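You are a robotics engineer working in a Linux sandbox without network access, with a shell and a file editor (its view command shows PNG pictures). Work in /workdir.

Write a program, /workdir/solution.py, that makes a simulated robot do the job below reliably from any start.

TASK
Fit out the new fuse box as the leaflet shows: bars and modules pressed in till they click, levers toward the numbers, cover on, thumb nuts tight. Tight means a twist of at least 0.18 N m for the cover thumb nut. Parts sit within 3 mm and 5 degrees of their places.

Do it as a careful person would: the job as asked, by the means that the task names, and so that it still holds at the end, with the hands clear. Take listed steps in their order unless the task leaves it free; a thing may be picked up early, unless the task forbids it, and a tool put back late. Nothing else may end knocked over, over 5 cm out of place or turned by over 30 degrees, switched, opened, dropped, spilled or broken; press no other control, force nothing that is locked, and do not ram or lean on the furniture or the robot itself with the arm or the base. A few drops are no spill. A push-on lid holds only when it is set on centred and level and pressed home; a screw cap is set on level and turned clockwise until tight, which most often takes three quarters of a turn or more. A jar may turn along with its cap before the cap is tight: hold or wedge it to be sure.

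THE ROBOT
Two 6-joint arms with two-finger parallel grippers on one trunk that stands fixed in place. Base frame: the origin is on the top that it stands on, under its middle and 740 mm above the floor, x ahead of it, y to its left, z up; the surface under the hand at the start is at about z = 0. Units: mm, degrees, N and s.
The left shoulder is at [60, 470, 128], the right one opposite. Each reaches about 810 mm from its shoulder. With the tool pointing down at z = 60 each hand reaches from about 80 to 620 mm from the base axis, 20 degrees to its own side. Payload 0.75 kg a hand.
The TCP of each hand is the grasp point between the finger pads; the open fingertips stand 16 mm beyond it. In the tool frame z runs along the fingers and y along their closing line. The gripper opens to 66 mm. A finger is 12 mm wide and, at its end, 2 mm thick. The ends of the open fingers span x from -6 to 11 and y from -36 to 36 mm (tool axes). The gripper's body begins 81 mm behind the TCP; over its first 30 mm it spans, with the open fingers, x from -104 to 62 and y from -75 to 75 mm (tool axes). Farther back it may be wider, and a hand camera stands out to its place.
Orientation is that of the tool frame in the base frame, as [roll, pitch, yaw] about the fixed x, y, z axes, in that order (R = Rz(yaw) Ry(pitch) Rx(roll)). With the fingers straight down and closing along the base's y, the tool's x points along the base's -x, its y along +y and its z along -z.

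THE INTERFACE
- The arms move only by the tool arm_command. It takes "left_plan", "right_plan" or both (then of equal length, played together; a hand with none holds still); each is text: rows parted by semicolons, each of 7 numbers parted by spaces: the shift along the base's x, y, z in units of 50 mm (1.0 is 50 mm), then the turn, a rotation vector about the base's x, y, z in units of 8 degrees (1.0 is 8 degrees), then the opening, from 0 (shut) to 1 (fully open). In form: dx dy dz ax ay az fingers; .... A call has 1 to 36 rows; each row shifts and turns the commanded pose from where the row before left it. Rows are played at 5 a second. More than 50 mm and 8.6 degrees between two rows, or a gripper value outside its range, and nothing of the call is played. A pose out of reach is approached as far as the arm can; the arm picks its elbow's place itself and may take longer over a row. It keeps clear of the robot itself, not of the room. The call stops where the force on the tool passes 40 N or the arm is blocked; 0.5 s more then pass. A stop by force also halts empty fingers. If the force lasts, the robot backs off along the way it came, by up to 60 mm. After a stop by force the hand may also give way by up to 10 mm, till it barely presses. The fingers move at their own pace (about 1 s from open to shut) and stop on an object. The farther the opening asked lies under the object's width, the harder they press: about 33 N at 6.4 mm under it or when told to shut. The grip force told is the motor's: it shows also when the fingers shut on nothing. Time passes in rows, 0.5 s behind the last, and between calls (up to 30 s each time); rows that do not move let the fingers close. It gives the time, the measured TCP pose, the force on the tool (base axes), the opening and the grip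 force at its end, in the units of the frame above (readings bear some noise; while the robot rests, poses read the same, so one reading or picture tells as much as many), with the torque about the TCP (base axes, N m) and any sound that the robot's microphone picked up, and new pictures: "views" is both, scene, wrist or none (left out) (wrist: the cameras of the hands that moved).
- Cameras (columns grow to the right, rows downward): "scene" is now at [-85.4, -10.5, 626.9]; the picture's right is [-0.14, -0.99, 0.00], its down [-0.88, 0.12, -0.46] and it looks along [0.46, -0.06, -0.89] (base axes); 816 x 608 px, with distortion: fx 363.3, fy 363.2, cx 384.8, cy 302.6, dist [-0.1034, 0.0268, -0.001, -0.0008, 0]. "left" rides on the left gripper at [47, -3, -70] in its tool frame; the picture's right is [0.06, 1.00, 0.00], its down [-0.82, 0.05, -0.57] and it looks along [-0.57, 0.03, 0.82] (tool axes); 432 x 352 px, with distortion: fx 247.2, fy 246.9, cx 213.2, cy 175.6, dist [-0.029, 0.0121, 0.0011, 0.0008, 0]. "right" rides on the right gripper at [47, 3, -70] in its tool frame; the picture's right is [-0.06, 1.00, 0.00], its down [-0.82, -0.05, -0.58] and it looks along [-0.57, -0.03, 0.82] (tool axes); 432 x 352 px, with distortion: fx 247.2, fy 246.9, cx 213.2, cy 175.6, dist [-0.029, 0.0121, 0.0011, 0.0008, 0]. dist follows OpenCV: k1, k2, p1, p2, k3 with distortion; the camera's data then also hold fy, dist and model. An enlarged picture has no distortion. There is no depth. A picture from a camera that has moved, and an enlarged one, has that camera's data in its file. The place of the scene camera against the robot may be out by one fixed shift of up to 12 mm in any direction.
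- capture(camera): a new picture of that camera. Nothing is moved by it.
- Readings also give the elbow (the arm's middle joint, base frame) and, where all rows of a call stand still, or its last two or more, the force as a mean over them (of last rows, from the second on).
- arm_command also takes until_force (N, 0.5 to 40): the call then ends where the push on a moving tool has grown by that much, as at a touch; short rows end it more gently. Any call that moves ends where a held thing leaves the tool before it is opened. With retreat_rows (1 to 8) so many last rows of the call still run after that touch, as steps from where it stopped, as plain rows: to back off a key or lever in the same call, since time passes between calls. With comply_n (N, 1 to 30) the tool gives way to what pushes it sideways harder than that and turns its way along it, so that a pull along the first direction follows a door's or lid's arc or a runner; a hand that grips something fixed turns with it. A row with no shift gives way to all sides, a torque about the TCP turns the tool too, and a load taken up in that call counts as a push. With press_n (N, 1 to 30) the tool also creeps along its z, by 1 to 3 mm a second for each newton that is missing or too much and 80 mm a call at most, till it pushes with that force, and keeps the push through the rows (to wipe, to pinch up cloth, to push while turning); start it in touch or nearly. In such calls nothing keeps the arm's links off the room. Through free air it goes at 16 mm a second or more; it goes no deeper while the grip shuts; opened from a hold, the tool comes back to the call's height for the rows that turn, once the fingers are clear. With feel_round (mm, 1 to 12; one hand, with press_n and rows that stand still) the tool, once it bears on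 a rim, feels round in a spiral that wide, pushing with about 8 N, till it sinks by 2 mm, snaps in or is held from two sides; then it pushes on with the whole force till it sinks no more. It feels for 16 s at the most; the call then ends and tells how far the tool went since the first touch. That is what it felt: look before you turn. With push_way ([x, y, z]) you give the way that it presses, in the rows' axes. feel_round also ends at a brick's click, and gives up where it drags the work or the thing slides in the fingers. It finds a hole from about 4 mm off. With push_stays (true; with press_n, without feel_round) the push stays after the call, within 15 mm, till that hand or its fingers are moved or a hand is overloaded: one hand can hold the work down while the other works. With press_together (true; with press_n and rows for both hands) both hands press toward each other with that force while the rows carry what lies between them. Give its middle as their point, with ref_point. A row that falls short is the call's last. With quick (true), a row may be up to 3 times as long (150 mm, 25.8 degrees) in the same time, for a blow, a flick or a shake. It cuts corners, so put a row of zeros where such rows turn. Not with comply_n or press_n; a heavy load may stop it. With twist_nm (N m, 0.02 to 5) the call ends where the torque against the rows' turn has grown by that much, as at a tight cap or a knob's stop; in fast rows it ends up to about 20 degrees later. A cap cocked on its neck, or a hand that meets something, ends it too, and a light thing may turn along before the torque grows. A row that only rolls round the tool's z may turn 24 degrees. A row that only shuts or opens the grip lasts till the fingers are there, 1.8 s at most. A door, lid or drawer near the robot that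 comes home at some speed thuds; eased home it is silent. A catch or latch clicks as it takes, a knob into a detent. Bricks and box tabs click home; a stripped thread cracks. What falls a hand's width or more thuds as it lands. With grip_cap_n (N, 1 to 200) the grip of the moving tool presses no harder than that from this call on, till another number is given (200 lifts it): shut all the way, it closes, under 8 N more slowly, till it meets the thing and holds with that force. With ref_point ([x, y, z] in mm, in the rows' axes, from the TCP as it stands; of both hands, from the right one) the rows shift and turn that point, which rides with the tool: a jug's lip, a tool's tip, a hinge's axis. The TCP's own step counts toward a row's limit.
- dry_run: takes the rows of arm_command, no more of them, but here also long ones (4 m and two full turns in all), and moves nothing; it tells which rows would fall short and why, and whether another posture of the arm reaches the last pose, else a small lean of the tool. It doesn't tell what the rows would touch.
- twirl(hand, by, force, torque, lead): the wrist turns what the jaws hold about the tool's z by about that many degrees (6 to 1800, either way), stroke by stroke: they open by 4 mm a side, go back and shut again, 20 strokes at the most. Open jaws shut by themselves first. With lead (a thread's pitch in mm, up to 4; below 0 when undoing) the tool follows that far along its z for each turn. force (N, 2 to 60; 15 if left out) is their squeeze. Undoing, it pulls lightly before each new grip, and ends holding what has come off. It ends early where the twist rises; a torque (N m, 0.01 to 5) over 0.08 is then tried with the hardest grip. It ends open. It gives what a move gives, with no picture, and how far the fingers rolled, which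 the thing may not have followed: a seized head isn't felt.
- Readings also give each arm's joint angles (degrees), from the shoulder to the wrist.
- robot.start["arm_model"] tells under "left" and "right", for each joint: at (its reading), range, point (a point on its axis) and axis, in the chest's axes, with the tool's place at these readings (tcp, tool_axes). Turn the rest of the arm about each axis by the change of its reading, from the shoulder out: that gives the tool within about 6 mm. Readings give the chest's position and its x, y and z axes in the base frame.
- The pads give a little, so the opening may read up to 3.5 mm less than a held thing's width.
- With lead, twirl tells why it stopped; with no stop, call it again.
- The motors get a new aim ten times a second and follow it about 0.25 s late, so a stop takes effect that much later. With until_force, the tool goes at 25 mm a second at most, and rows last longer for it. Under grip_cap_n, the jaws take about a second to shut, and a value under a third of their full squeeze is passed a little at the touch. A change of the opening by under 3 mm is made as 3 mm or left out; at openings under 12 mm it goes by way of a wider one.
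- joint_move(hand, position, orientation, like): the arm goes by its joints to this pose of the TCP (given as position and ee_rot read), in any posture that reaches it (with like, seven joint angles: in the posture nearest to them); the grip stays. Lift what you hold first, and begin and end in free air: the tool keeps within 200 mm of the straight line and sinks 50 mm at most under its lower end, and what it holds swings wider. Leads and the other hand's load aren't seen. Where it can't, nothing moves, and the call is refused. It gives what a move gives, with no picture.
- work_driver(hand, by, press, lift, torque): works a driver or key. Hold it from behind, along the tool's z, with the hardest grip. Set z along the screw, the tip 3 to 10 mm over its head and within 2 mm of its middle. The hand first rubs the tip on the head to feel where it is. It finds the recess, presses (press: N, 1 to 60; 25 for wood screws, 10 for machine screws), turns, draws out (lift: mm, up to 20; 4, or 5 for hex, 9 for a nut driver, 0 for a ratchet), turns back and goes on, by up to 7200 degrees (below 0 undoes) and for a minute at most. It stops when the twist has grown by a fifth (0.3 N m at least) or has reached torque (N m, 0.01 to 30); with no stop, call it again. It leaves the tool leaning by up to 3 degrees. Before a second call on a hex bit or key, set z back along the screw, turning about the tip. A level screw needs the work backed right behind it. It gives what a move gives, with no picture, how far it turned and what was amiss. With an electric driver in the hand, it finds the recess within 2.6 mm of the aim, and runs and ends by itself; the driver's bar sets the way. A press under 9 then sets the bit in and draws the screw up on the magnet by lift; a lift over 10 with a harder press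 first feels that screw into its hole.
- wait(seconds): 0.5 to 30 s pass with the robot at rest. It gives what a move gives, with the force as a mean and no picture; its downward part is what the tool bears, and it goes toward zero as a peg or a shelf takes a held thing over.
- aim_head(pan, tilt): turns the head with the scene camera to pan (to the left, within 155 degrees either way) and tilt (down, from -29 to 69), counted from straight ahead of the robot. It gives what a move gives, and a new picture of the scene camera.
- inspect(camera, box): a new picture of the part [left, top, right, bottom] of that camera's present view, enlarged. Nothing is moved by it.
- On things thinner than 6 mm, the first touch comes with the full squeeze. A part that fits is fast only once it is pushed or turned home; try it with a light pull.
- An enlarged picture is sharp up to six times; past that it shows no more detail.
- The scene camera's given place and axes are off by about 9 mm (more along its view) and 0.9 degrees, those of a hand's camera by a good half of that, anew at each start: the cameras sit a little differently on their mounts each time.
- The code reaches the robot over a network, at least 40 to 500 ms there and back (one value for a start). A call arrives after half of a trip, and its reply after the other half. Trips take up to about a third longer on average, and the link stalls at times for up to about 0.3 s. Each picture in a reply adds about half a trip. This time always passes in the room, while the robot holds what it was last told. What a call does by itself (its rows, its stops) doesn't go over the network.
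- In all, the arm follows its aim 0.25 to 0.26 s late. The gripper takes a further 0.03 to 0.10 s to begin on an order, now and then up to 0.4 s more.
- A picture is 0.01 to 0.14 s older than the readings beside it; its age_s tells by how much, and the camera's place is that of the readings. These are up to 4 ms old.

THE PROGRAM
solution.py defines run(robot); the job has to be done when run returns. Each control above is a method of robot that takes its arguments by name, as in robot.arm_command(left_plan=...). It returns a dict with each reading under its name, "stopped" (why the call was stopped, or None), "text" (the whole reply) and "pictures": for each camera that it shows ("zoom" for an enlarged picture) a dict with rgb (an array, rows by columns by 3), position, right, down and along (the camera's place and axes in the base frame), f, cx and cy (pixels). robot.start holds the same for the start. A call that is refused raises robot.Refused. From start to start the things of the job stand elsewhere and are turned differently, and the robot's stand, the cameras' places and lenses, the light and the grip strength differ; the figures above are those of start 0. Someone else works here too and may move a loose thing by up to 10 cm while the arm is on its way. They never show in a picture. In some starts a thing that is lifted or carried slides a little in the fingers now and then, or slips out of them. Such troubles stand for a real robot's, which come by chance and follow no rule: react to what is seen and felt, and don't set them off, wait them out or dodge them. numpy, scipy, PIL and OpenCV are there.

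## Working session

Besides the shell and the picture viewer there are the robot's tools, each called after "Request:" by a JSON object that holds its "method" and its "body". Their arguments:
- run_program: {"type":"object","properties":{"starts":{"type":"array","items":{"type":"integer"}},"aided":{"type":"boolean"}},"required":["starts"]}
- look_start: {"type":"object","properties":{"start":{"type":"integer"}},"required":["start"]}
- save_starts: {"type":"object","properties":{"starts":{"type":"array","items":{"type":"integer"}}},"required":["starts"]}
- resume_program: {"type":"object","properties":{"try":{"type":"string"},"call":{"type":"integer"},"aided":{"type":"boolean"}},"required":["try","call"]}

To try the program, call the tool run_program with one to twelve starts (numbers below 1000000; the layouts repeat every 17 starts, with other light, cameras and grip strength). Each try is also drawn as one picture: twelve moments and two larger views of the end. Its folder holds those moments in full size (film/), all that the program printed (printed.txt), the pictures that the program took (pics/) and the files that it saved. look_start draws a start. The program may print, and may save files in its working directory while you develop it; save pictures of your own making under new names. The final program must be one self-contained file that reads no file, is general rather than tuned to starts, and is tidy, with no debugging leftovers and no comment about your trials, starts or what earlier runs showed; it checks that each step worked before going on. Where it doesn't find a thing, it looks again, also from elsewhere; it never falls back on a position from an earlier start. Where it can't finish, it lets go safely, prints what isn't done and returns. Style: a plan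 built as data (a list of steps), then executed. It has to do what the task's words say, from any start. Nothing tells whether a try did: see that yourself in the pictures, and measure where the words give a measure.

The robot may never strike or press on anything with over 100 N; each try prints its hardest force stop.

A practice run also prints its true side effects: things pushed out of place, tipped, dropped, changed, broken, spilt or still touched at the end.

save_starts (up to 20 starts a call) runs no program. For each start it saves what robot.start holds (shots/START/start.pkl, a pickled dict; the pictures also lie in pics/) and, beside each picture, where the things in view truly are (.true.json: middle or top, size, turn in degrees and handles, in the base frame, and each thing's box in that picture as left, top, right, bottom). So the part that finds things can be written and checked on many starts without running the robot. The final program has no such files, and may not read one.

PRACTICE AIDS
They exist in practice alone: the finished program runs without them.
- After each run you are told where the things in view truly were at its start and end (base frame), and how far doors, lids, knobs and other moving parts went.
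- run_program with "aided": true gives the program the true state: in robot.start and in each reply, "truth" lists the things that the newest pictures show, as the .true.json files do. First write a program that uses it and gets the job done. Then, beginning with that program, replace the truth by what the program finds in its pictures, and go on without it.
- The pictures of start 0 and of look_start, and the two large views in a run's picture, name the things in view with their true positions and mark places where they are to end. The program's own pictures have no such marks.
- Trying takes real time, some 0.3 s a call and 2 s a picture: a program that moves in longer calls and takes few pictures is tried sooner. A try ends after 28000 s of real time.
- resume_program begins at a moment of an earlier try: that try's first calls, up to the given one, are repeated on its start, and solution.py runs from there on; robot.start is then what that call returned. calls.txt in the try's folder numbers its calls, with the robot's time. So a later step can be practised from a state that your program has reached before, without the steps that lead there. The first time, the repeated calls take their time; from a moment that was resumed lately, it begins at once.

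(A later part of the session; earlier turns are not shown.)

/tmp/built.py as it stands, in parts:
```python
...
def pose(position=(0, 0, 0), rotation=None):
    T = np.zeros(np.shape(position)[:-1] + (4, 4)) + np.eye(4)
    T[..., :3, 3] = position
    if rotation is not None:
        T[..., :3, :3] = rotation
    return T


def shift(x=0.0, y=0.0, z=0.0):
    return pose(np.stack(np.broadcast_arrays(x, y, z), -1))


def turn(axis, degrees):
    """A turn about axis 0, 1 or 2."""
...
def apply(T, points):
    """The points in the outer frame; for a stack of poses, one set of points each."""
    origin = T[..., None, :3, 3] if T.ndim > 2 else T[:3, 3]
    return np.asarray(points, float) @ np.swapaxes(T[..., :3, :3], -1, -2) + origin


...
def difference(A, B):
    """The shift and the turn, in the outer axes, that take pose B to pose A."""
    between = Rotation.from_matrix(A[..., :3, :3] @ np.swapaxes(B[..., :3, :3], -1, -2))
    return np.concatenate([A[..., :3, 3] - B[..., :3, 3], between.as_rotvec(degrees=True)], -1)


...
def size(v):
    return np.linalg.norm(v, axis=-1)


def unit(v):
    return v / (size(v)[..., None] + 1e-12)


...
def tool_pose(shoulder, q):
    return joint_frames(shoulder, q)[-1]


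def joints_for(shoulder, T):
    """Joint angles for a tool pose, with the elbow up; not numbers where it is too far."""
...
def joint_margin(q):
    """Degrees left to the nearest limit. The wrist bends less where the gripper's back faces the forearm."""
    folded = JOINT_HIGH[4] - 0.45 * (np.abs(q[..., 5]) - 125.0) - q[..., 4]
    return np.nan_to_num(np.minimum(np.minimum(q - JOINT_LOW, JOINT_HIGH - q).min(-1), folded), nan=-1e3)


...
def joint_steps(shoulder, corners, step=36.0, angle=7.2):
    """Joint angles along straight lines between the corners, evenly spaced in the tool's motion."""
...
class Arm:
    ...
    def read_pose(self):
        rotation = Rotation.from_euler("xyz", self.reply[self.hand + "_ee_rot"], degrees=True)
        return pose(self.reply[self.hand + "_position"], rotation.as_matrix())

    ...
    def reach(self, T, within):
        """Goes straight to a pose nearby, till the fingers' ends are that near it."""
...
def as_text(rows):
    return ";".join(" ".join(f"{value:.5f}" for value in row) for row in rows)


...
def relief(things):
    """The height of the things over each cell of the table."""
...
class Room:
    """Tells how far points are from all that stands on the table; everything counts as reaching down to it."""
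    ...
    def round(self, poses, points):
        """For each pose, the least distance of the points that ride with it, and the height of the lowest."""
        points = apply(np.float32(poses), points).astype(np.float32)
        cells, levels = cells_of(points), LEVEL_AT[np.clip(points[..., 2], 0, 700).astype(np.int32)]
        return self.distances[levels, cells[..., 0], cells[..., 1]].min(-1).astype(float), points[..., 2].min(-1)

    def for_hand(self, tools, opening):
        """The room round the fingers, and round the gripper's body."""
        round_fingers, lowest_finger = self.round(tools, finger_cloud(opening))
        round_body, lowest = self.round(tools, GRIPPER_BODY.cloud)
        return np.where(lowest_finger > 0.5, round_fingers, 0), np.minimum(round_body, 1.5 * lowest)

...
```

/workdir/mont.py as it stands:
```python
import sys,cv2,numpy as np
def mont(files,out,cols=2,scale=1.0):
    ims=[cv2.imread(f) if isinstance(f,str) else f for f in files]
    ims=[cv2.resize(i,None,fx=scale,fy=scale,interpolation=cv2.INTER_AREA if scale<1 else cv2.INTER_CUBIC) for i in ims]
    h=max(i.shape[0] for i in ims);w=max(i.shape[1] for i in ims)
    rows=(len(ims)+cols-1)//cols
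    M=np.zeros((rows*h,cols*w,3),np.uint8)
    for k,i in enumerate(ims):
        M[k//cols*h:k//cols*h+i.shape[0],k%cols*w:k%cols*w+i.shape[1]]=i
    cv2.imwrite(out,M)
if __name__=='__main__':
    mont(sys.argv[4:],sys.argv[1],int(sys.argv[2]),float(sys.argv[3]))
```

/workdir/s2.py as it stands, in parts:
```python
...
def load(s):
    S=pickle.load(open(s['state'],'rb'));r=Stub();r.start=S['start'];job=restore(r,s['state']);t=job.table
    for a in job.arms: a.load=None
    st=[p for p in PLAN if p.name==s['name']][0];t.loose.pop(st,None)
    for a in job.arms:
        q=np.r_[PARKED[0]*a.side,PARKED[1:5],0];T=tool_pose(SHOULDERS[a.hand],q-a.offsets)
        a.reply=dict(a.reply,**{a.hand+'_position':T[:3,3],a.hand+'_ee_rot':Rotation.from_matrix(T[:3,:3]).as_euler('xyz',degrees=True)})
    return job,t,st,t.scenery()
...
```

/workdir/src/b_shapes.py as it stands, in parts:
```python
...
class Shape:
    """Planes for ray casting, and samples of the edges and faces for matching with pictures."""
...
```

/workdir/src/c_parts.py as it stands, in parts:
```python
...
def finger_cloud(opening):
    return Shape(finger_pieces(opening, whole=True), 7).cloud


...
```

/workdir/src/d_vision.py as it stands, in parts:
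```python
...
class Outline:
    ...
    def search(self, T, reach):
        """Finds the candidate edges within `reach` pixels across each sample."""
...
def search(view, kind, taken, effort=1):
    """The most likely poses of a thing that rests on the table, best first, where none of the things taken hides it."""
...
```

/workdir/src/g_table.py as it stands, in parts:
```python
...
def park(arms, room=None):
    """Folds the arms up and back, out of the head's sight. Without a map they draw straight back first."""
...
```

```bash
cd /workdir; for s in 86 88 89; do echo == $s; grep -E "DROP|stray|TROUBLE|TRUTH| leg | grip " runs/031_start$s/log.txt | cut -c1-150 | head -22; done;  echo == 75; grep -E "DROP|stray|TROUBLE|TRUTH| leg " runs/031_start75/log.txt | cut -c1-170 | head -42
```

```text
== 86
53 c114 t150 leg neutral bar right 37 18.22 False False [ 135.2 -171.8    0. ] [0. 0. 1.]
61 c124 t164 grip [ 1.3 -0.4  0.  -0.1  0.   0.1]
67 c138 t182 leg neutral bar right 1 0.90 True False [ 348.7 -188.4   35.5] [0. 0. 1.]
75 c146 t192 grip [ 0.9 -0.4 -0.4 -0.2 -0.1  0.1]
78 c155 t204 DROP neutral bar [-118.6   50.1   35.5] []
79 c155 t204 TROUBLE neutral bar dropped
101 c187 t210 stray neutral bar 0.66 2 [374.7 -67.8   9.8] [-0.  0. -1.]
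103 c187 t210 TROUBLE neutral bar no grip brings it toward its seat
122 c211 t210 leg neutral bar right 15 29.91 False False [ 110.9 -157.8    7. ] [0. 1. 0.]
124 c214 t258 TROUBLE neutral bar it is not where it was seen
146 c247 t264 stray neutral bar 0.66 2 [374.1 -67.8  10.5] [-0.  0. -1.]
148 c247 t264 TROUBLE neutral bar no grip brings it toward its seat
167 c271 t264 leg neutral bar right 15 29.00 False False [ 119.8 -209.8    7. ] [0. 1. 0.]
169 c273 t310 TROUBLE neutral bar it is not where it was seen
191 c305 t315 stray neutral bar 0.64 2 [372.6 -67.8  12.4] [-0.  0. -1.]
193 c305 t315 TROUBLE neutral bar no grip brings it toward its seat
212 c329 t315 leg neutral bar right 3 29.36 False False [ 104.7 -239.7    7. ] [0. 1. 0.]
214 c331 t359 TROUBLE neutral bar it is not where it was seen
236 c364 t365 stray neutral bar 0.68 2 [374.7 -67.9   9.8] [-0.  0. -1.]
238 c364 t365 TROUBLE neutral bar no grip brings it toward its seat
lib.Trouble: the neutral bar is not fitted: no grip brings it toward its seat
== 88
52 c108 t159 leg neutral bar left 3 37.61 False False [342.1 288.5   7. ] [0. 1. 0.]
60 c116 t173 grip [-0.3 -0.6  0.8 -0.2 -0.   0. ]
66 c130 t192 leg neutral bar left 37 24.81 False False [410.6 194.8   0. ] [0. 0. 1.]
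74 c139 t205 grip [ 0.8 -1.  -0.4  0.2  0.1 -0. ]
80 c153 t223 leg neutral bar left 12 10.60 True False [ 149.4 -141.6   35.5] [0. 0. 1.]
88 c162 t235 grip [ 0.9  0.2 -0.4  0.2  0.1 -0.1]
91 c171 t247 DROP neutral bar [104.9 -78.3  23.3] [('neutral terminal bar', [252.0, -13.0, 36.0], 180)]
92 c171 t247 TROUBLE neutral bar dropped
114 c206 t255 stray neutral bar 0.56 2 [251.7 -10.6  36.4] [-0.  0. -1.]
117 c207 t255 TROUBLE neutral bar no grip brings it toward its seat
139 c238 t255 stray neutral bar 0.58 2 [252.3 -10.7  35.3] [-0.  0. -1.]
141 c238 t255 TROUBLE neutral bar no grip brings it toward its seat
163 c270 t255 stray neutral bar 0.56 2 [251.6 -10.6  36.5] [ 0. -0. -1.]
165 c270 t255 TROUBLE neutral bar no grip brings it toward its seat
187 c304 t255 stray neutral bar 0.55 2 [252.5 -10.7  35. ] [-0.  0. -1.]
189 c304 t255 TROUBLE neutral bar no grip brings it toward its seat
211 c335 t255 stray neutral bar 0.58 2 [252.1 -10.6  35.8] [-0.  0. -1.]
213 c335 t255 TROUBLE neutral bar no grip brings it toward its seat
235 c368 t255 stray neutral bar 0.57 2 [251.8 -10.6  36.2] [-0.  0. -1.]
237 c368 t255 TROUBLE neutral bar no grip brings it toward its seat
259 c401 t255 stray neutral bar 0.57 2 [251.8 -10.6  36.1] [-0.  0. -1.]
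261 c401 t255 TROUBLE neutral bar no grip brings it toward its seat
== 89
52 c111 t153 leg neutral bar left 8 32.39 False False [ 94.6 277.9   7. ] [0. 1. 0.]
60 c120 t168 grip [-0.5 -0.  -0.7 -0.1 -0.2 -0.2]
66 c134 t185 leg neutral bar left 37 22.31 False False [408.1 -65.1   0. ] [0. 0. 1.]
74 c143 t196 grip [-0.3  0.1  0.4 -0.   0.  -0.2]
80 c157 t213 leg neutral bar right 1 1.38 True False [ 307.2 -167.4   35.5] [0. 0. 1.]
88 c167 t234 grip [ 0.7  0.1 -0.8  0.1  0.1  0.1]
91 c176 t250 DROP neutral bar [ 78.2 -44.3  25.3] [('neutral terminal bar', [251.0, -265.0, 39.0], 90)]
92 c176 t250 TROUBLE neutral bar dropped
113 c208 t255 stray neutral bar 0.52 1 [ 249.8 -270.    32.6] [ 0.   1.  -0.2]
116 c209 t255 leg neutral bar right 26 42.39 False False [ 559.3 -618.4    7. ] [0. 1. 0.]
124 c219 t288 grip [-0.3 -0.1 -0.9  0.4 -0.  -0.1]
130 c233 t304 leg neutral bar right 39 22.29 False False [ 556.8 -619.6    0. ] [0. 0. 1.]
138 c243 t317 grip [ 0.3 -0.7 -0.2 -0.1 -0.1 -0. ]
144 c257 t337 leg neutral bar right 0 2.26 True False [ 307.2 -167.4   35.5] [0. 0. 1.]
152 c265 t347 grip [ 0.6  0.2  0.9  0.2  0.1 -0.3]
182 c294 t378 TRUTH neutral bar [   0.2    0.7    0.5   -0.    -0.  -180. ] [ 253. -214.]
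183 c294 t378 leg earth bar right 27 31.42 False False [  87.2 -298.     7. ] [0. 1. 0.]
191 c303 t388 grip [-0.9  0.   0.2  0.  -0.4  0.1]
197 c317 t407 leg earth bar right 37 15.36 False False [  79.5 -258.8    0. ] [0. 0. 1.]
205 c335 t428 grip [-21.5  -2.3  35.8  -0.1  -0.2   0.4]
206 c335 t428 TROUBLE earth bar the fingers are not at it
224 c359 t435 leg earth bar right 34 16.35 False False [  92.9 -244.1    0. ] [0. 0. 1.]
== 75
52 c113 t181 leg neutral bar left 37 16.57 False False [535.2 461.5   0. ] [0. 0. 1.]
66 c138 t220 leg neutral bar left 0 2.53 True False [307.9   8.8  35.5] [0. 0. 1.]
77 c156 t247 DROP neutral bar [-118.6  -94.8   20.2] [('neutral terminal bar', [218.0, -7.0, 36.0], 0)]
78 c156 t247 TROUBLE neutral bar dropped
99 c191 t254 stray neutral bar 0.67 1 [217.5  -5.2  36.4] [0. 0. 1.]
102 c192 t254 leg neutral bar left 1 1.69 True False [307.9   8.8  35.5] [0. 0. 1.]
143 c236 t344 TRUTH neutral bar [0.  0.4 0.5 0.  0.  0. ] [246. -38.]
144 c236 t344 leg earth bar left 6 10.44 True False [307.1 -83.2  35.5] [0. 0. 1.]
155 c253 t368 DROP earth bar [-86.9  70.3  49.8] [('earth terminal bar', [372.0, -18.0, 7.0], 90)]
156 c253 t368 TROUBLE earth bar dropped
175 c282 t375 stray earth bar 0.49 2 [369.8 -18.1  17.4] [ 0.3 -0.5 -0.8]
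178 c283 t375 leg earth bar right ('spare', 23) 52.26 False False [ 397.6 -351.4    7. ] [ 0. -1.  0.]
180 c285 t414 TROUBLE earth bar it is not where it was seen
199 c311 t421 stray earth bar 0.50 2 [369.8 -18.2  17.4] [-0.3  0.5 -0.8]
201 c311 t421 leg earth bar right 2 34.99 False False [ 108.  -180.8    7. ] [0. 1. 0.]
203 c313 t455 leg earth bar right ('spare', 23) 45.89 False False [  84.6 -206.6    7. ] [0. 1. 0.]
217 c337 t492 leg earth bar right 37 15.60 False False [ 354.8 -387.7    0. ] [0. 0. 1.]
231 c360 t526 leg earth bar right 1 1.31 True False [307.1 -83.2  35.5] [0. 0. 1.]
275 c402 t576 TRUTH earth bar [  1.   -0.6   0.5   0.    0.  180. ] [246. -38.]
276 c402 t576 leg main switch right 23 27.81 False False [ 337.3 -381.1   17.6] [1. 0. 0.]
290 c424 t608 leg main switch right 10 15.10 False False [ 390.  -359.3    0. ] [0. 0. 1.]
304 c446 t644 leg main switch right 1 2.10 True False [246.5  34.8  23.3] [0. 0. 1.]
315 c465 t674 DROP main switch [43.2 85.5 11.2] [('main switch', [448.0, -184.0, 18.0], 90)]
316 c465 t674 TROUBLE main switch dropped
334 c490 t682 leg main switch right 10 17.30 False False [ 396.3 -333.8    0. ] [0. 0. 1.]
348 c513 t733 leg main switch right 1 2.07 True False [246.5  34.8  23.3] [0. 0. 1.]
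383 c548 t779 TRUTH main switch [-1.   1.   0.7  0.   0.  -1. ] [246. -38.]
384 c548 t779 leg earth leakage switch right 22 30.75 False False [ 437.2 -453.2   17.6] [1. 0. 0.]
398 c570 t814 leg earth leakage switch right 10 15.06 False False [ 368.3 -444.6    0. ] [0. 0. 1.]
412 c592 t844 leg earth leakage switch right 1 1.94 True False [246.3  -1.1  23.3] [0. 0. 1.]
423 c609 t871 DROP earth leakage switch [  52.8 -105.8    5.1] [('earth leakage switch', [-46.0, 522.0, -722.0], 90)]
424 c609 t871 TROUBLE earth leakage switch dropped
444 c647 t878 stray earth leakage switch 0.00 3 [ 0.  0. 37.] [0. 0. 1.]
451 c661 t913 stray earth leakage switch 0.00 2 [ 0.  0. 37.] [0. 0. 1.]
458 c684 t929 stray earth leakage switch 0.43 2 [177.7  32.1  94.6] [-0.2  0.2  0.9]
461 c685 t929 leg earth leakage switch right 1 1.66 True False [246.3  -1.1  23.3] [0. 0. 1.]
463 c687 t958 TROUBLE earth leakage switch it is not where it was seen
481 c724 t966 stray earth leakage switch 0.00 1 [ 0.  0. 37.] [0. 0. 1.]
488 c740 t996 stray earth leakage switch 0.00 2 [ 0.  0. 37.] [0. 0. 1.]
495 c760 t1014 stray earth leakage switch 0.60 2 [205.3  27.5 117.6] [ 0.   0.1 -1. ]
497 c760 t1014 leg earth leakage switch right ('spare', 23) 46.60 False False [ 345.2 -471.    17.6] [-1.  0.  0.]
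499 c762 t1046 TROUBLE earth leakage switch it is not where it was seen
```

```bash
cd /workdir && ./lga 031_start89 196 232 | grep -v find; awk '/^c32[0-6] /,/^c327 /' runs/031_start89/replies.txt | grep -v "^left\|chest\|head pan\|moment\|finger_force" | cut -c1-260 | head -50
```

```text
196 c316 t406 loose earth bar 0.62 0.62 0.82 [ 0.2  1.7  0.2 -0.  -0.3  0.3]
197 c317 t407 leg earth bar right 37 15.36 False False [  79.5 -258.8    0. ] [0. 0. 1.]
198 c319 t412 loose earth bar 0.60 0.61 0.84 [-1.   0.3  0.1 -0.   0.   0.1]
199 c323 t416 at 28 [-0.3 -1.2 10.4  0.1 -0.1  0. ] [0.3, 0.0, 0.4]
200 c324 t416 loose earth bar 0.54 0.55 0.88 [ 0.2 -0.1 -0.1  0.1  0.1 -0.2]
201 c328 t420 at 10 [-0.6 -1.3 28.1 -0.1 -0.2  0.2] [0.1, -0.8, 1.2]
202 c329 t420 loose earth bar 0.54 0.55 0.85 [-0.1  0.   0.1  0.   0.   0.1]
203 c333 t423 at 0 [-0.4 -1.5 37.8 -0.1 -0.3  0.2] [0.0, -1.4, 0.4]
204 c335 t428 loose earth bar 0.55 0.55 0.86 [ 0.2 -0.2 -0.2 -0.  -0.1 -0. ]
205 c335 t428 grip [-21.5  -2.3  35.8  -0.1  -0.2   0.4]
206 c335 t428 TROUBLE earth bar the fingers are not at it
207 c336 t430 STATE pre336 call 336
209 c339 t435 follow True [0. 0. 0. 0. 0. 0.]
210 c340 t435 seat? earth bar 0.09 [-2.1  0.6  7.6 -0.2  0.2  0. ]
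223 c359 t435 again -19.00 []
224 c359 t435 leg earth bar right 34 16.35 False False [  92.9 -244.1    0. ] [0. 0. 1.]
225 c361 t454 loose earth bar 0.62 0.62 0.74 [ 1.5 -0.1  0.5  0.1  0.3  0.1]
226 c365 t457 at 28 [-1.8 -0.3 12.6 -0.4 -0.2 -0.2] [-0.8, -0.2, 1.1]
227 c366 t457 loose earth bar 0.61 0.61 0.72 [ 0.1 -0.2  0.1  0.   0.   0.1]
228 c370 t461 at 10 [-0.  -3.4 34.8 -0.8 -0.4 -0.5] [-0.9, 2.2, -1.9]
229 c371 t461 loose earth bar 0.61 0.61 0.74 [ 0.3  0.  -0.1 -0.   0.  -0. ]
230 c375 t465 at 0 [ 1.9 -9.  55.4 -1.8 -0.6 -0.6] [-0.3, -1.1, -2.0]
231 c377 t466 loose earth bar 0.62 0.62 0.77 [-0.4  0.1  0.2 -0.  -0.1 -0.1]
232 c377 t466 grip [37.1 12.1 41.8 -1.6  0.4  0.8]
c320 arm_command {'right_plan': 7}
time_s: 413.5
right_position: [40.3, -303.1, 50.7]
right_ee_rot: [-179.4, -33.3, -3.2]
right_force: [-1.4, -0.1, 2.1]
right_gripper_width: 65.8
right_joint angles: [127.1, -10.0, 0.0, 146.1, -27.2, 68.8, -34.3]
right_elbow: [56.0, -465.1, 434.1]
right hand out of reach, approached as far as the arm can: row 5 (row 5: the arm would meet the robot's body; short by 11.0 mm and 0.0 degrees)
right joints allow a turn about the tool's z of: [0.0, -20.0]
c321 arm_command {'right_plan': 3}
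time_s: 414.3
right_position: [40.3, -303.1, 50.5]
right_ee_rot: [-179.5, -33.3, -3.0]
right_force: [0.2, 0.6, 0.8]
right_gripper_width: 65.8
right_joint angles: [127.1, -10.0, 0.0, 146.2, -27.2, 68.8, -34.4]
right_elbow: [56.0, -465.1, 434.1]
right hand out of reach, approached as far as the arm can: row 1 (row 1: the arm would meet the robot's body; short by 7.0 mm and 0.0 degrees)
right joints allow a turn about the tool's z of: [0.0, -20.0]
c322 arm_command {'right_plan': 3}
time_s: 415.0
right_position: [40.4, -303.2, 50.4]
right_ee_rot: [-179.5, -33.3, -2.9]
right_force: [-1.0, -0.3, 1.7]
right_gripper_width: 65.8
right_joint angles: [127.1, -10.0, 0.0, 146.2, -27.2, 68.7, -34.4]
right_elbow: [56.0, -465.1, 434.1]
right hand out of reach, approached as far as the arm can: row 1 (row 1: the arm would meet the robot's body; short by 5.0 mm and 0.0 degrees)
right joints allow a turn about the tool's z of: [0.0, -20.0]
c323 arm_command {'right_plan': 3}
time_s: 415.8
right_position: [40.4, -303.3, 50.4]
right_ee_rot: [-179.5, -33.3, -2.9]
right_force: [0.3, 0.0, 0.4]
right_gripper_width: 65.8
right_joint angles: [127.1, -10.0, 0.0, 146.2, -27.2, 68.7, -34.4]
right_elbow: [56.0, -465.1, 434.1]
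right hand out of reach, approached as far as the arm can: row 1 (row 1: the arm would meet the robot's body; short by 6.0 mm and 0.0 degrees)
right joints allow a turn about the tool's z of: [0.0, -20.0]
c325 arm_command {'right_plan': 4}
time_s: 416.8
right_position: [40.5, -303.3, 50.3]
right_ee_rot: [-179.5, -33.3, -2.9]
right_force: [-0.1, -0.9, 1.0]
right_gripper_width: 65.8
right_joint angles: [127.1, -10.0, 0.0, 146.2, -27.2, 68.7, -34.4]
right_elbow: [56.0, -465.1, 434.1]
right hand out of reach, approached as far as the arm can: row 1 (row 1: the arm would meet the robot's body; short by 10.0 mm and 0.0 degrees)
right joints allow a turn about the tool's z of: [0.0, -20.0]
```

```bash
cd /workdir && python - <<'EOF'
import glob,re
for f in sorted(glob.glob('runs/*/replies.txt')):
    last=None
    for b in re.split(r'\n(?=c\d+ )',open(f).read()):
        m=re.search(r'(\w+) hand out of reach[^\n]*',b)
        if m:
            h=m[1];p=re.search(h+r'_position: (.*)',b)[1];r=re.search(h+r'_ee_rot: (.*)',b)[1];n=int(b.split()[0][1:])
            if last is None or n>last+6: print(f[5:16],n,h,p,r,re.search(h+r'_joint angles: (.*)',b)[1],m[0][56:170])
            last=n
EOF
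python mont.py view/a.png 2 0.5 runs/031_start89/n0198.jpg runs/031_start89/n0223.jpg; ls runs/031_start89/film
```

```text
029_start67 584 right [215.7, -483.0, 70.5] [-180.0, -2.0, -89.2] [-2.2, -31.8, 0.0, 150.6, -2.3, 61.1, -91.9] n: row 1 (row 1: the arm would meet the robot's body; short by 4.0 mm and 0.0 degrees)
031_start89 320 right [40.3, -303.1, 50.7] [-179.4, -33.3, -3.2] [127.1, -10.0, 0.0, 146.1, -27.2, 68.8, -34.3] n: row 5 (row 5: the arm would meet the robot's body; short by 11.0 mm and 0.0 degrees)
031_start89 362 right [44.3, -304.4, 56.0] [179.8, 41.1, 177.2] [130.6, -5.9, 0.0, 144.8, -29.9, 74.2, 150.2] n: row 3 (row 3: the arm would meet the robot's body; short by 12.0 mm and 0.0 degrees)
031_start89 405 right [39.8, -302.6, 46.4] [-179.8, -33.4, -2.8] [127.1, -9.0, 0.0, 146.2, -27.3, 68.0, -34.1] n: row 5 (row 5: the arm would meet the robot's body; short by 4.0 mm and 0.0 degrees)
031_start89 447 right [43.6, -306.7, 58.6] [-179.9, 49.8, 177.3] [134.6, 0.1, 0.0, 143.0, -31.7, 79.6, 155.5] n: row 1 (row 1: the arm would meet the robot's body; short by 5.0 mm and 0.0 degrees)
031_start89 489 right [44.5, -303.1, 55.5] [179.4, 41.2, 177.4] [130.8, -5.9, 0.0, 144.9, -30.4, 73.8, 150.4] n: row 3 (row 3: the arm would meet the robot's body; short by 11.0 mm and 0.0 degrees)
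031_start89 535 right [39.9, -300.4, 37.6] [-179.7, -25.6, -2.7] [121.6, -12.2, 0.0, 148.3, -24.3, 61.1, -40.6] n: row 1 (row 1: the arm would meet the robot's body; short by 4.0 mm and 0.0 degrees)
031_start89 572 right [40.9, -303.4, 50.2] [-179.5, -41.4, -3.0] [131.3, -4.1, 0.0, 144.6, -30.1, 73.2, -28.2] n: row 5 (row 5: the arm would meet the robot's body; short by 13.0 mm and 0.0 degrees)
031_start89 616 right [40.4, -301.8, 43.2] [-179.5, -33.2, -3.0] [126.8, -8.5, 0.0, 146.6, -27.6, 66.9, -33.7] n: row 1 (row 1: the arm would meet the robot's body; short by 9.0 mm and 0.0 degrees)
00_0s.png
01_33s.png
02_64s.png
03_89s.png
04_139s.png
05_180s.png
06_250s.png
07_348s.png
08_466s.png
09_547s.png
10_644s.png
11_720s.png
```

View /workdir/runs/031_start89/film.png

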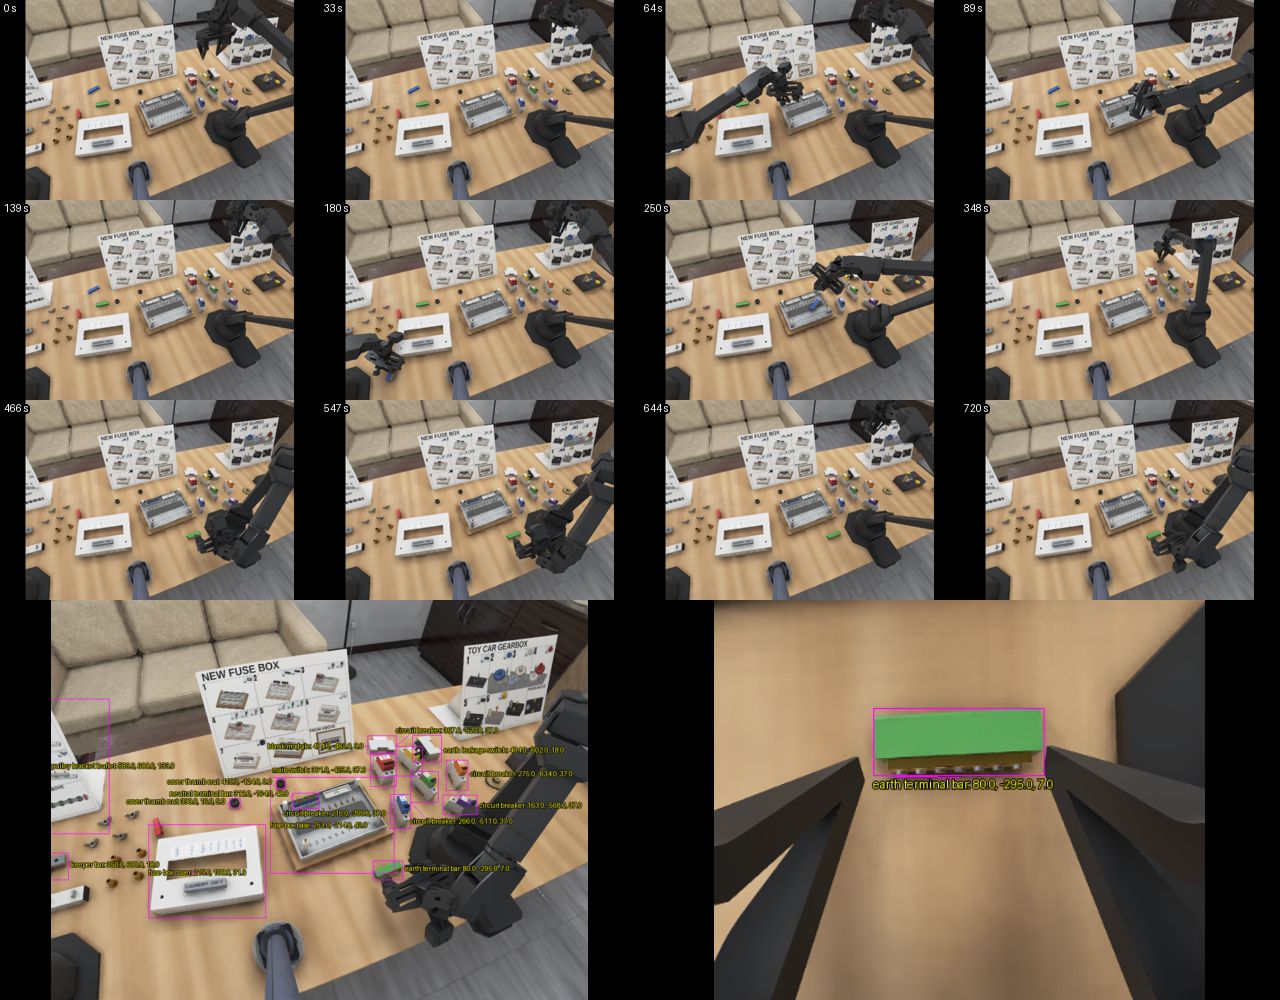

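```bash
cd /workdir && cat > solution.py <<'EOF'
import sys; sys.path.insert(0,'/workdir')
from lib import *
def run(robot):
    arms=[Arm(robot,h) for h in SHOULDERS];park(arms);out=[];rng=np.random.default_rng(1);t0=time.time()
    while len(out)<1500 and time.time()-t0<420:
        arm=arms[len(out)%2]
        r,az=rng.uniform(110,270),rng.uniform(-135,135)
        p=arm.shoulder*(1,1,0)+(r*np.cos(np.radians(az)),r*np.sin(np.radians(az)),rng.uniform(15,110))
        T=pose(p)@turn(2,rng.uniform(0,360))@turn(1,rng.uniform(0,65)*(rng.random()<0.75))@DOWN@turn(2,rng.uniform(0,360))
        q=joints_for(arm.shoulder,T)
        if joint_margin(q)<2 or apply(T,GRIPPER_BODY.cloud)[:,2].min()<5: continue
        up=joints_for(arm.shoulder,pose(unit((p-arm.shoulder)*(1,1,0))*60+(0,0,120))@T)
        if joint_margin(up)<0: continue
        path=joint_steps(arm.shoulder,[arm.joints,np.r_[q[0],TUCKED[1:5],q[5]],up,q],90,22)
        if len(path)>36: continue
        P=np.vstack([arm.read_pose[None],tool_pose(arm.shoulder,path)])
        rows=np.c_[difference(P[1:],P[:-1])/(50,50,50,8,8,8),np.ones(len(path))]
        try: txt=robot.dry_run(**{arm.hand+'_plan':as_text(rows)})['text']
        except robot.Refused as e: txt='REFUSED '+str(e)
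        out.append((arm.hand,T,q,len(path),txt))
    pickle.dump(out,open('probe.pkl','wb'));print(len(out))
EOF
```

```text
(no output)
```

Request:
{"method": "run_program", "body": {"starts": [0]}}

```text
start 0: the program ran to its end; ended at 534 s after 1194 calls; force stops 0; side effects: none; picture: runs/032_start0/film.png
truly, at the start (base frame, mm): fuse box base middle [234.0, -80.0, 42.0], turned -91.0 degrees; fuse box cover middle [150.0, 215.0, 31.0], turned -86.0 degrees; neutral terminal bar middle [395.0, -48.0, 7.0], turned 124.0 degrees; earth terminal bar middle [473.0, 334.0, 7.0], turned 86.0 degrees; main switch middle [304.0, -294.0, 18.0], turned 148.0 degrees; earth leakage switch middle [391.0, -489.0, 18.0], turned 101.0 degrees; circuit breaker middle [97.0, -312.0, 37.0], turned -114.0 degrees; circuit breaker middle [200.0, -252.0, 37.0], turned -87.0 degrees; circuit breaker middle [236.0, -506.0, 37.0], turned -88.0 degrees; circuit breaker middle [197.0, -334.0, 37.0], turned -69.0 degrees; circuit breaker middle [297.0, -389.0, 37.0], turned -91.0 degrees; blank module middle [450.0, -374.0, 9.0], turned 148.0 degrees; cover thumb nut middle [350.0, 102.0, 9.0], turned 132.0 degrees; cover thumb nut middle [393.0, -138.0, 9.0], turned 147.0 degrees; fuse box leaflet middle [539.0, -55.0, 133.0], turned -90.0 degrees; line cleat middle [320.0, 375.0, 13.0], turned -84.0 degrees
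truly, at the end (base frame, mm): fuse box base middle [234.0, -80.0, 42.0], turned -91.0 degrees; fuse box cover middle [150.0, 215.0, 31.0], turned -86.0 degrees; neutral terminal bar middle [395.0, -48.0, 7.0], turned 124.0 degrees; earth terminal bar middle [473.0, 334.0, 7.0], turned 86.0 degrees; main switch middle [304.0, -294.0, 18.0], turned 148.0 degrees; earth leakage switch middle [391.0, -489.0, 18.0], turned 101.0 degrees; circuit breaker middle [97.0, -312.0, 37.0], turned -114.0 degrees; circuit breaker middle [200.0, -252.0, 37.0], turned -87.0 degrees; circuit breaker middle [236.0, -506.0, 37.0], turned -88.0 degrees; circuit breaker middle [197.0, -334.0, 37.0], turned -69.0 degrees; circuit breaker middle [297.0, -389.0, 37.0], turned -91.0 degrees; blank module middle [450.0, -374.0, 9.0], turned 148.0 degrees; cover thumb nut middle [350.0, 102.0, 9.0], turned 132.0 degrees; cover thumb nut middle [393.0, -138.0, 9.0], turned 147.0 degrees; wing nut middle [390.0, 520.0, 11.0], turned -70.0 degrees; wing nut middle [330.0, 550.0, 11.0], turned -78.0 degrees
1192
```

```bash
cd /workdir && cat > q.py <<'EOF'
from lib import *
import re,collections
D=pickle.load(open('runs/032_start0/probe.pkl','rb'))
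print(collections.Counter(re.sub(r'[-\d.]+','#',d[4])[:150] for d in D).most_common(6))
print([d[4] for d in D if 'body' in d[4]][0])
EOF
python q.py
```

```text
[('every row is in reach', 1014), ("left hand would fall short: row # (row #: the arm would meet the robot's body; short by # mm and # degrees; no clear posture reaches the last pose fro", 101), ("right hand would fall short: row # (row #: the arm would meet the robot's body; short by # mm and # degrees; no clear posture reaches the last pose fr", 77)]
right hand would fall short: row 15 (row 15: the arm would meet the robot's body; short by 20.0 mm and 0.0 degrees; no clear posture reaches the last pose from here)
```

```bash
cd /workdir && cat > q.py <<'EOF'
from lib import *
import re,collections
D=pickle.load(open('runs/032_start0/probe.pkl','rb'))
bad=np.array(['short' in d[4] for d in D]);T=np.array([d[1] for d in D]);q=np.array([d[2] for d in D]);sh=np.array([SHOULDERS[d[0]]*(1,1,0) for d in D])
pts=np.vstack([GRIPPER_BODY.cloud,finger_cloud(66)]);W=apply(T,pts)-sh[:,None]
from scipy.optimize import differential_evolution as de
def feat(p):
    R1,H1,R2,H2=p
    r=size(W[...,:2]);z=W[...,2]
    d=lambda R,H: np.hypot(np.maximum(r-R,0),np.maximum(z-H,0))+np.minimum(np.maximum(r-R,z-H),0)
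    return np.minimum(d(R1,H1),d(R2,H2)).min(1)
def err(p):
    f=feat(p);return 3*np.sum(np.clip(f[bad]/3+0.5,0,3))+np.sum(np.clip(0.5-f[~bad]/3,0,1))
r=de(err,[(90,160),(10,100),(50,140),(100,300)],maxiter=25,popsize=8,seed=0,polish=False);f=feat(r.x)
print(r.x,r.fun,'bad missed',np.sort(f[bad])[-14:],'good refused',np.sum(f[~bad]<0),np.percentile(f[~bad],[0,1,3,5,10]))
for i in np.flatnonzero(bad&(f>1)):
    k=size(W[i][:,:2]).argmin();print(q[i].round(),W[i][k].round(),round(f[i]),D[i][3],D[i][4][28:120])
# nearest point of bad and good ones by azimuth
EOF
python q.py
```

```text
[115.84  81.83  56.68 109.66] 52.49726238466937 bad missed [-2.84 -2.15 -1.55 -1.53 -1.46 -1.41 -1.23 -1.19 -1.07 -0.2   0.46  1.1   1.85  2.51] good refused 39 [-9.15 -3.38 -0.76  1.53  5.  ]
[-66. -16. 150.  10.  67. 152.] [ 20. -44. 157.] 1 17 row 17 (row 17: the arm would meet the robot's body; short by 8.0 mm and 0.0 degrees; no cle
[102. -45. 153.  11.  76. 128.] [ 23.  36. 177.] 3 11 row 11 (row 11: the arm would meet the robot's body; short by 8.0 mm and 0.0 degrees; no cle
[ 47. -18. 152.   0.  46.  52.] [ 86.  58. 125.] 2 9 row 9 (row 9: the arm would meet the robot's body; short by 5.0 mm and 0.0 degrees; no clear
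```

```bash
cd /workdir && cat > q.py <<'EOF'
from lib import *
D=pickle.load(open('runs/032_start0/probe.pkl','rb'))
bad=np.array(['short' in d[4] for d in D]);T=np.array([d[1] for d in D]);q=np.array([d[2] for d in D]);sh=np.array([SHOULDERS[d[0]]*(1,1,0) for d in D])
extra=np.array([pose(p,Rotation.from_euler('xyz',r,degrees=True).as_matrix()) for p,r in (([215.7,-483,66],[-180,-2,-89.2]),([40.3,-303.1,45],[-179.4,-33.3,-3.2]),([44.3,-304.4,50],[179.8,41.1,177.2]),([39.9,-300.4,33],[-179.7,-25.6,-2.7]))])
for prof in ([(112,22),(68,180)],[(112,80),(68,180)],[(112,80),(100,128),(68,180)],[(108,70),(100,128),(68,180)],[(112,60),(100,135),(60,180)],[(112,40),(104,128),(60,180)],[(112,22),(104,135),(60,180)]):
    room=Room(relief([(Shape([rod('dark',0,0,r,0,z) for r,z in prof]),shift(*p[:2])) for p in SHOULDERS.values()]))
    f,b=room.for_hand(T,66);ok=(f>=1)&(b>=6);f2,b2=room.for_hand(extra,66)
    print(prof,'bad passed',np.sum(ok&bad),np.sort(b[ok&bad])[-8:],'good refused',np.sum(~ok&~bad),b2)
EOF
python q.py
```

```text
[(112, 22), (68, 180)] bad passed 52 [42.   42.   43.   45.   52.87 52.96 53.   55.  ] good refused 135 [ 8. 32. 34. 29.]
[(112, 80), (68, 180)] bad passed 8 [13. 15. 15. 22. 27. 27. 31. 43.] good refused 143 [ 8. 32. 29. 27.]
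[(112, 80), (100, 128), (68, 180)] bad passed 1 [12.] good refused 222 [8. 0. 2. 0.]
[(108, 70), (100, 128), (68, 180)] bad passed 3 [12.   35.12 52.  ] good refused 219 [8. 0. 2. 0.]
[(112, 60), (100, 135), (60, 180)] bad passed 6 [ 7.    8.   12.   20.   35.12 52.  ] good refused 214 [15.  0.  2.  0.]
[(112, 40), (104, 128), (60, 180)] bad passed 5 [ 9.   10.   12.   27.   35.12] good refused 245 [15.  0.  0.  0.]
[(112, 22), (104, 135), (60, 180)] bad passed 5 [ 9.   11.   12.   27.   35.12] good refused 245 [15.  0.  0.  0.]
```

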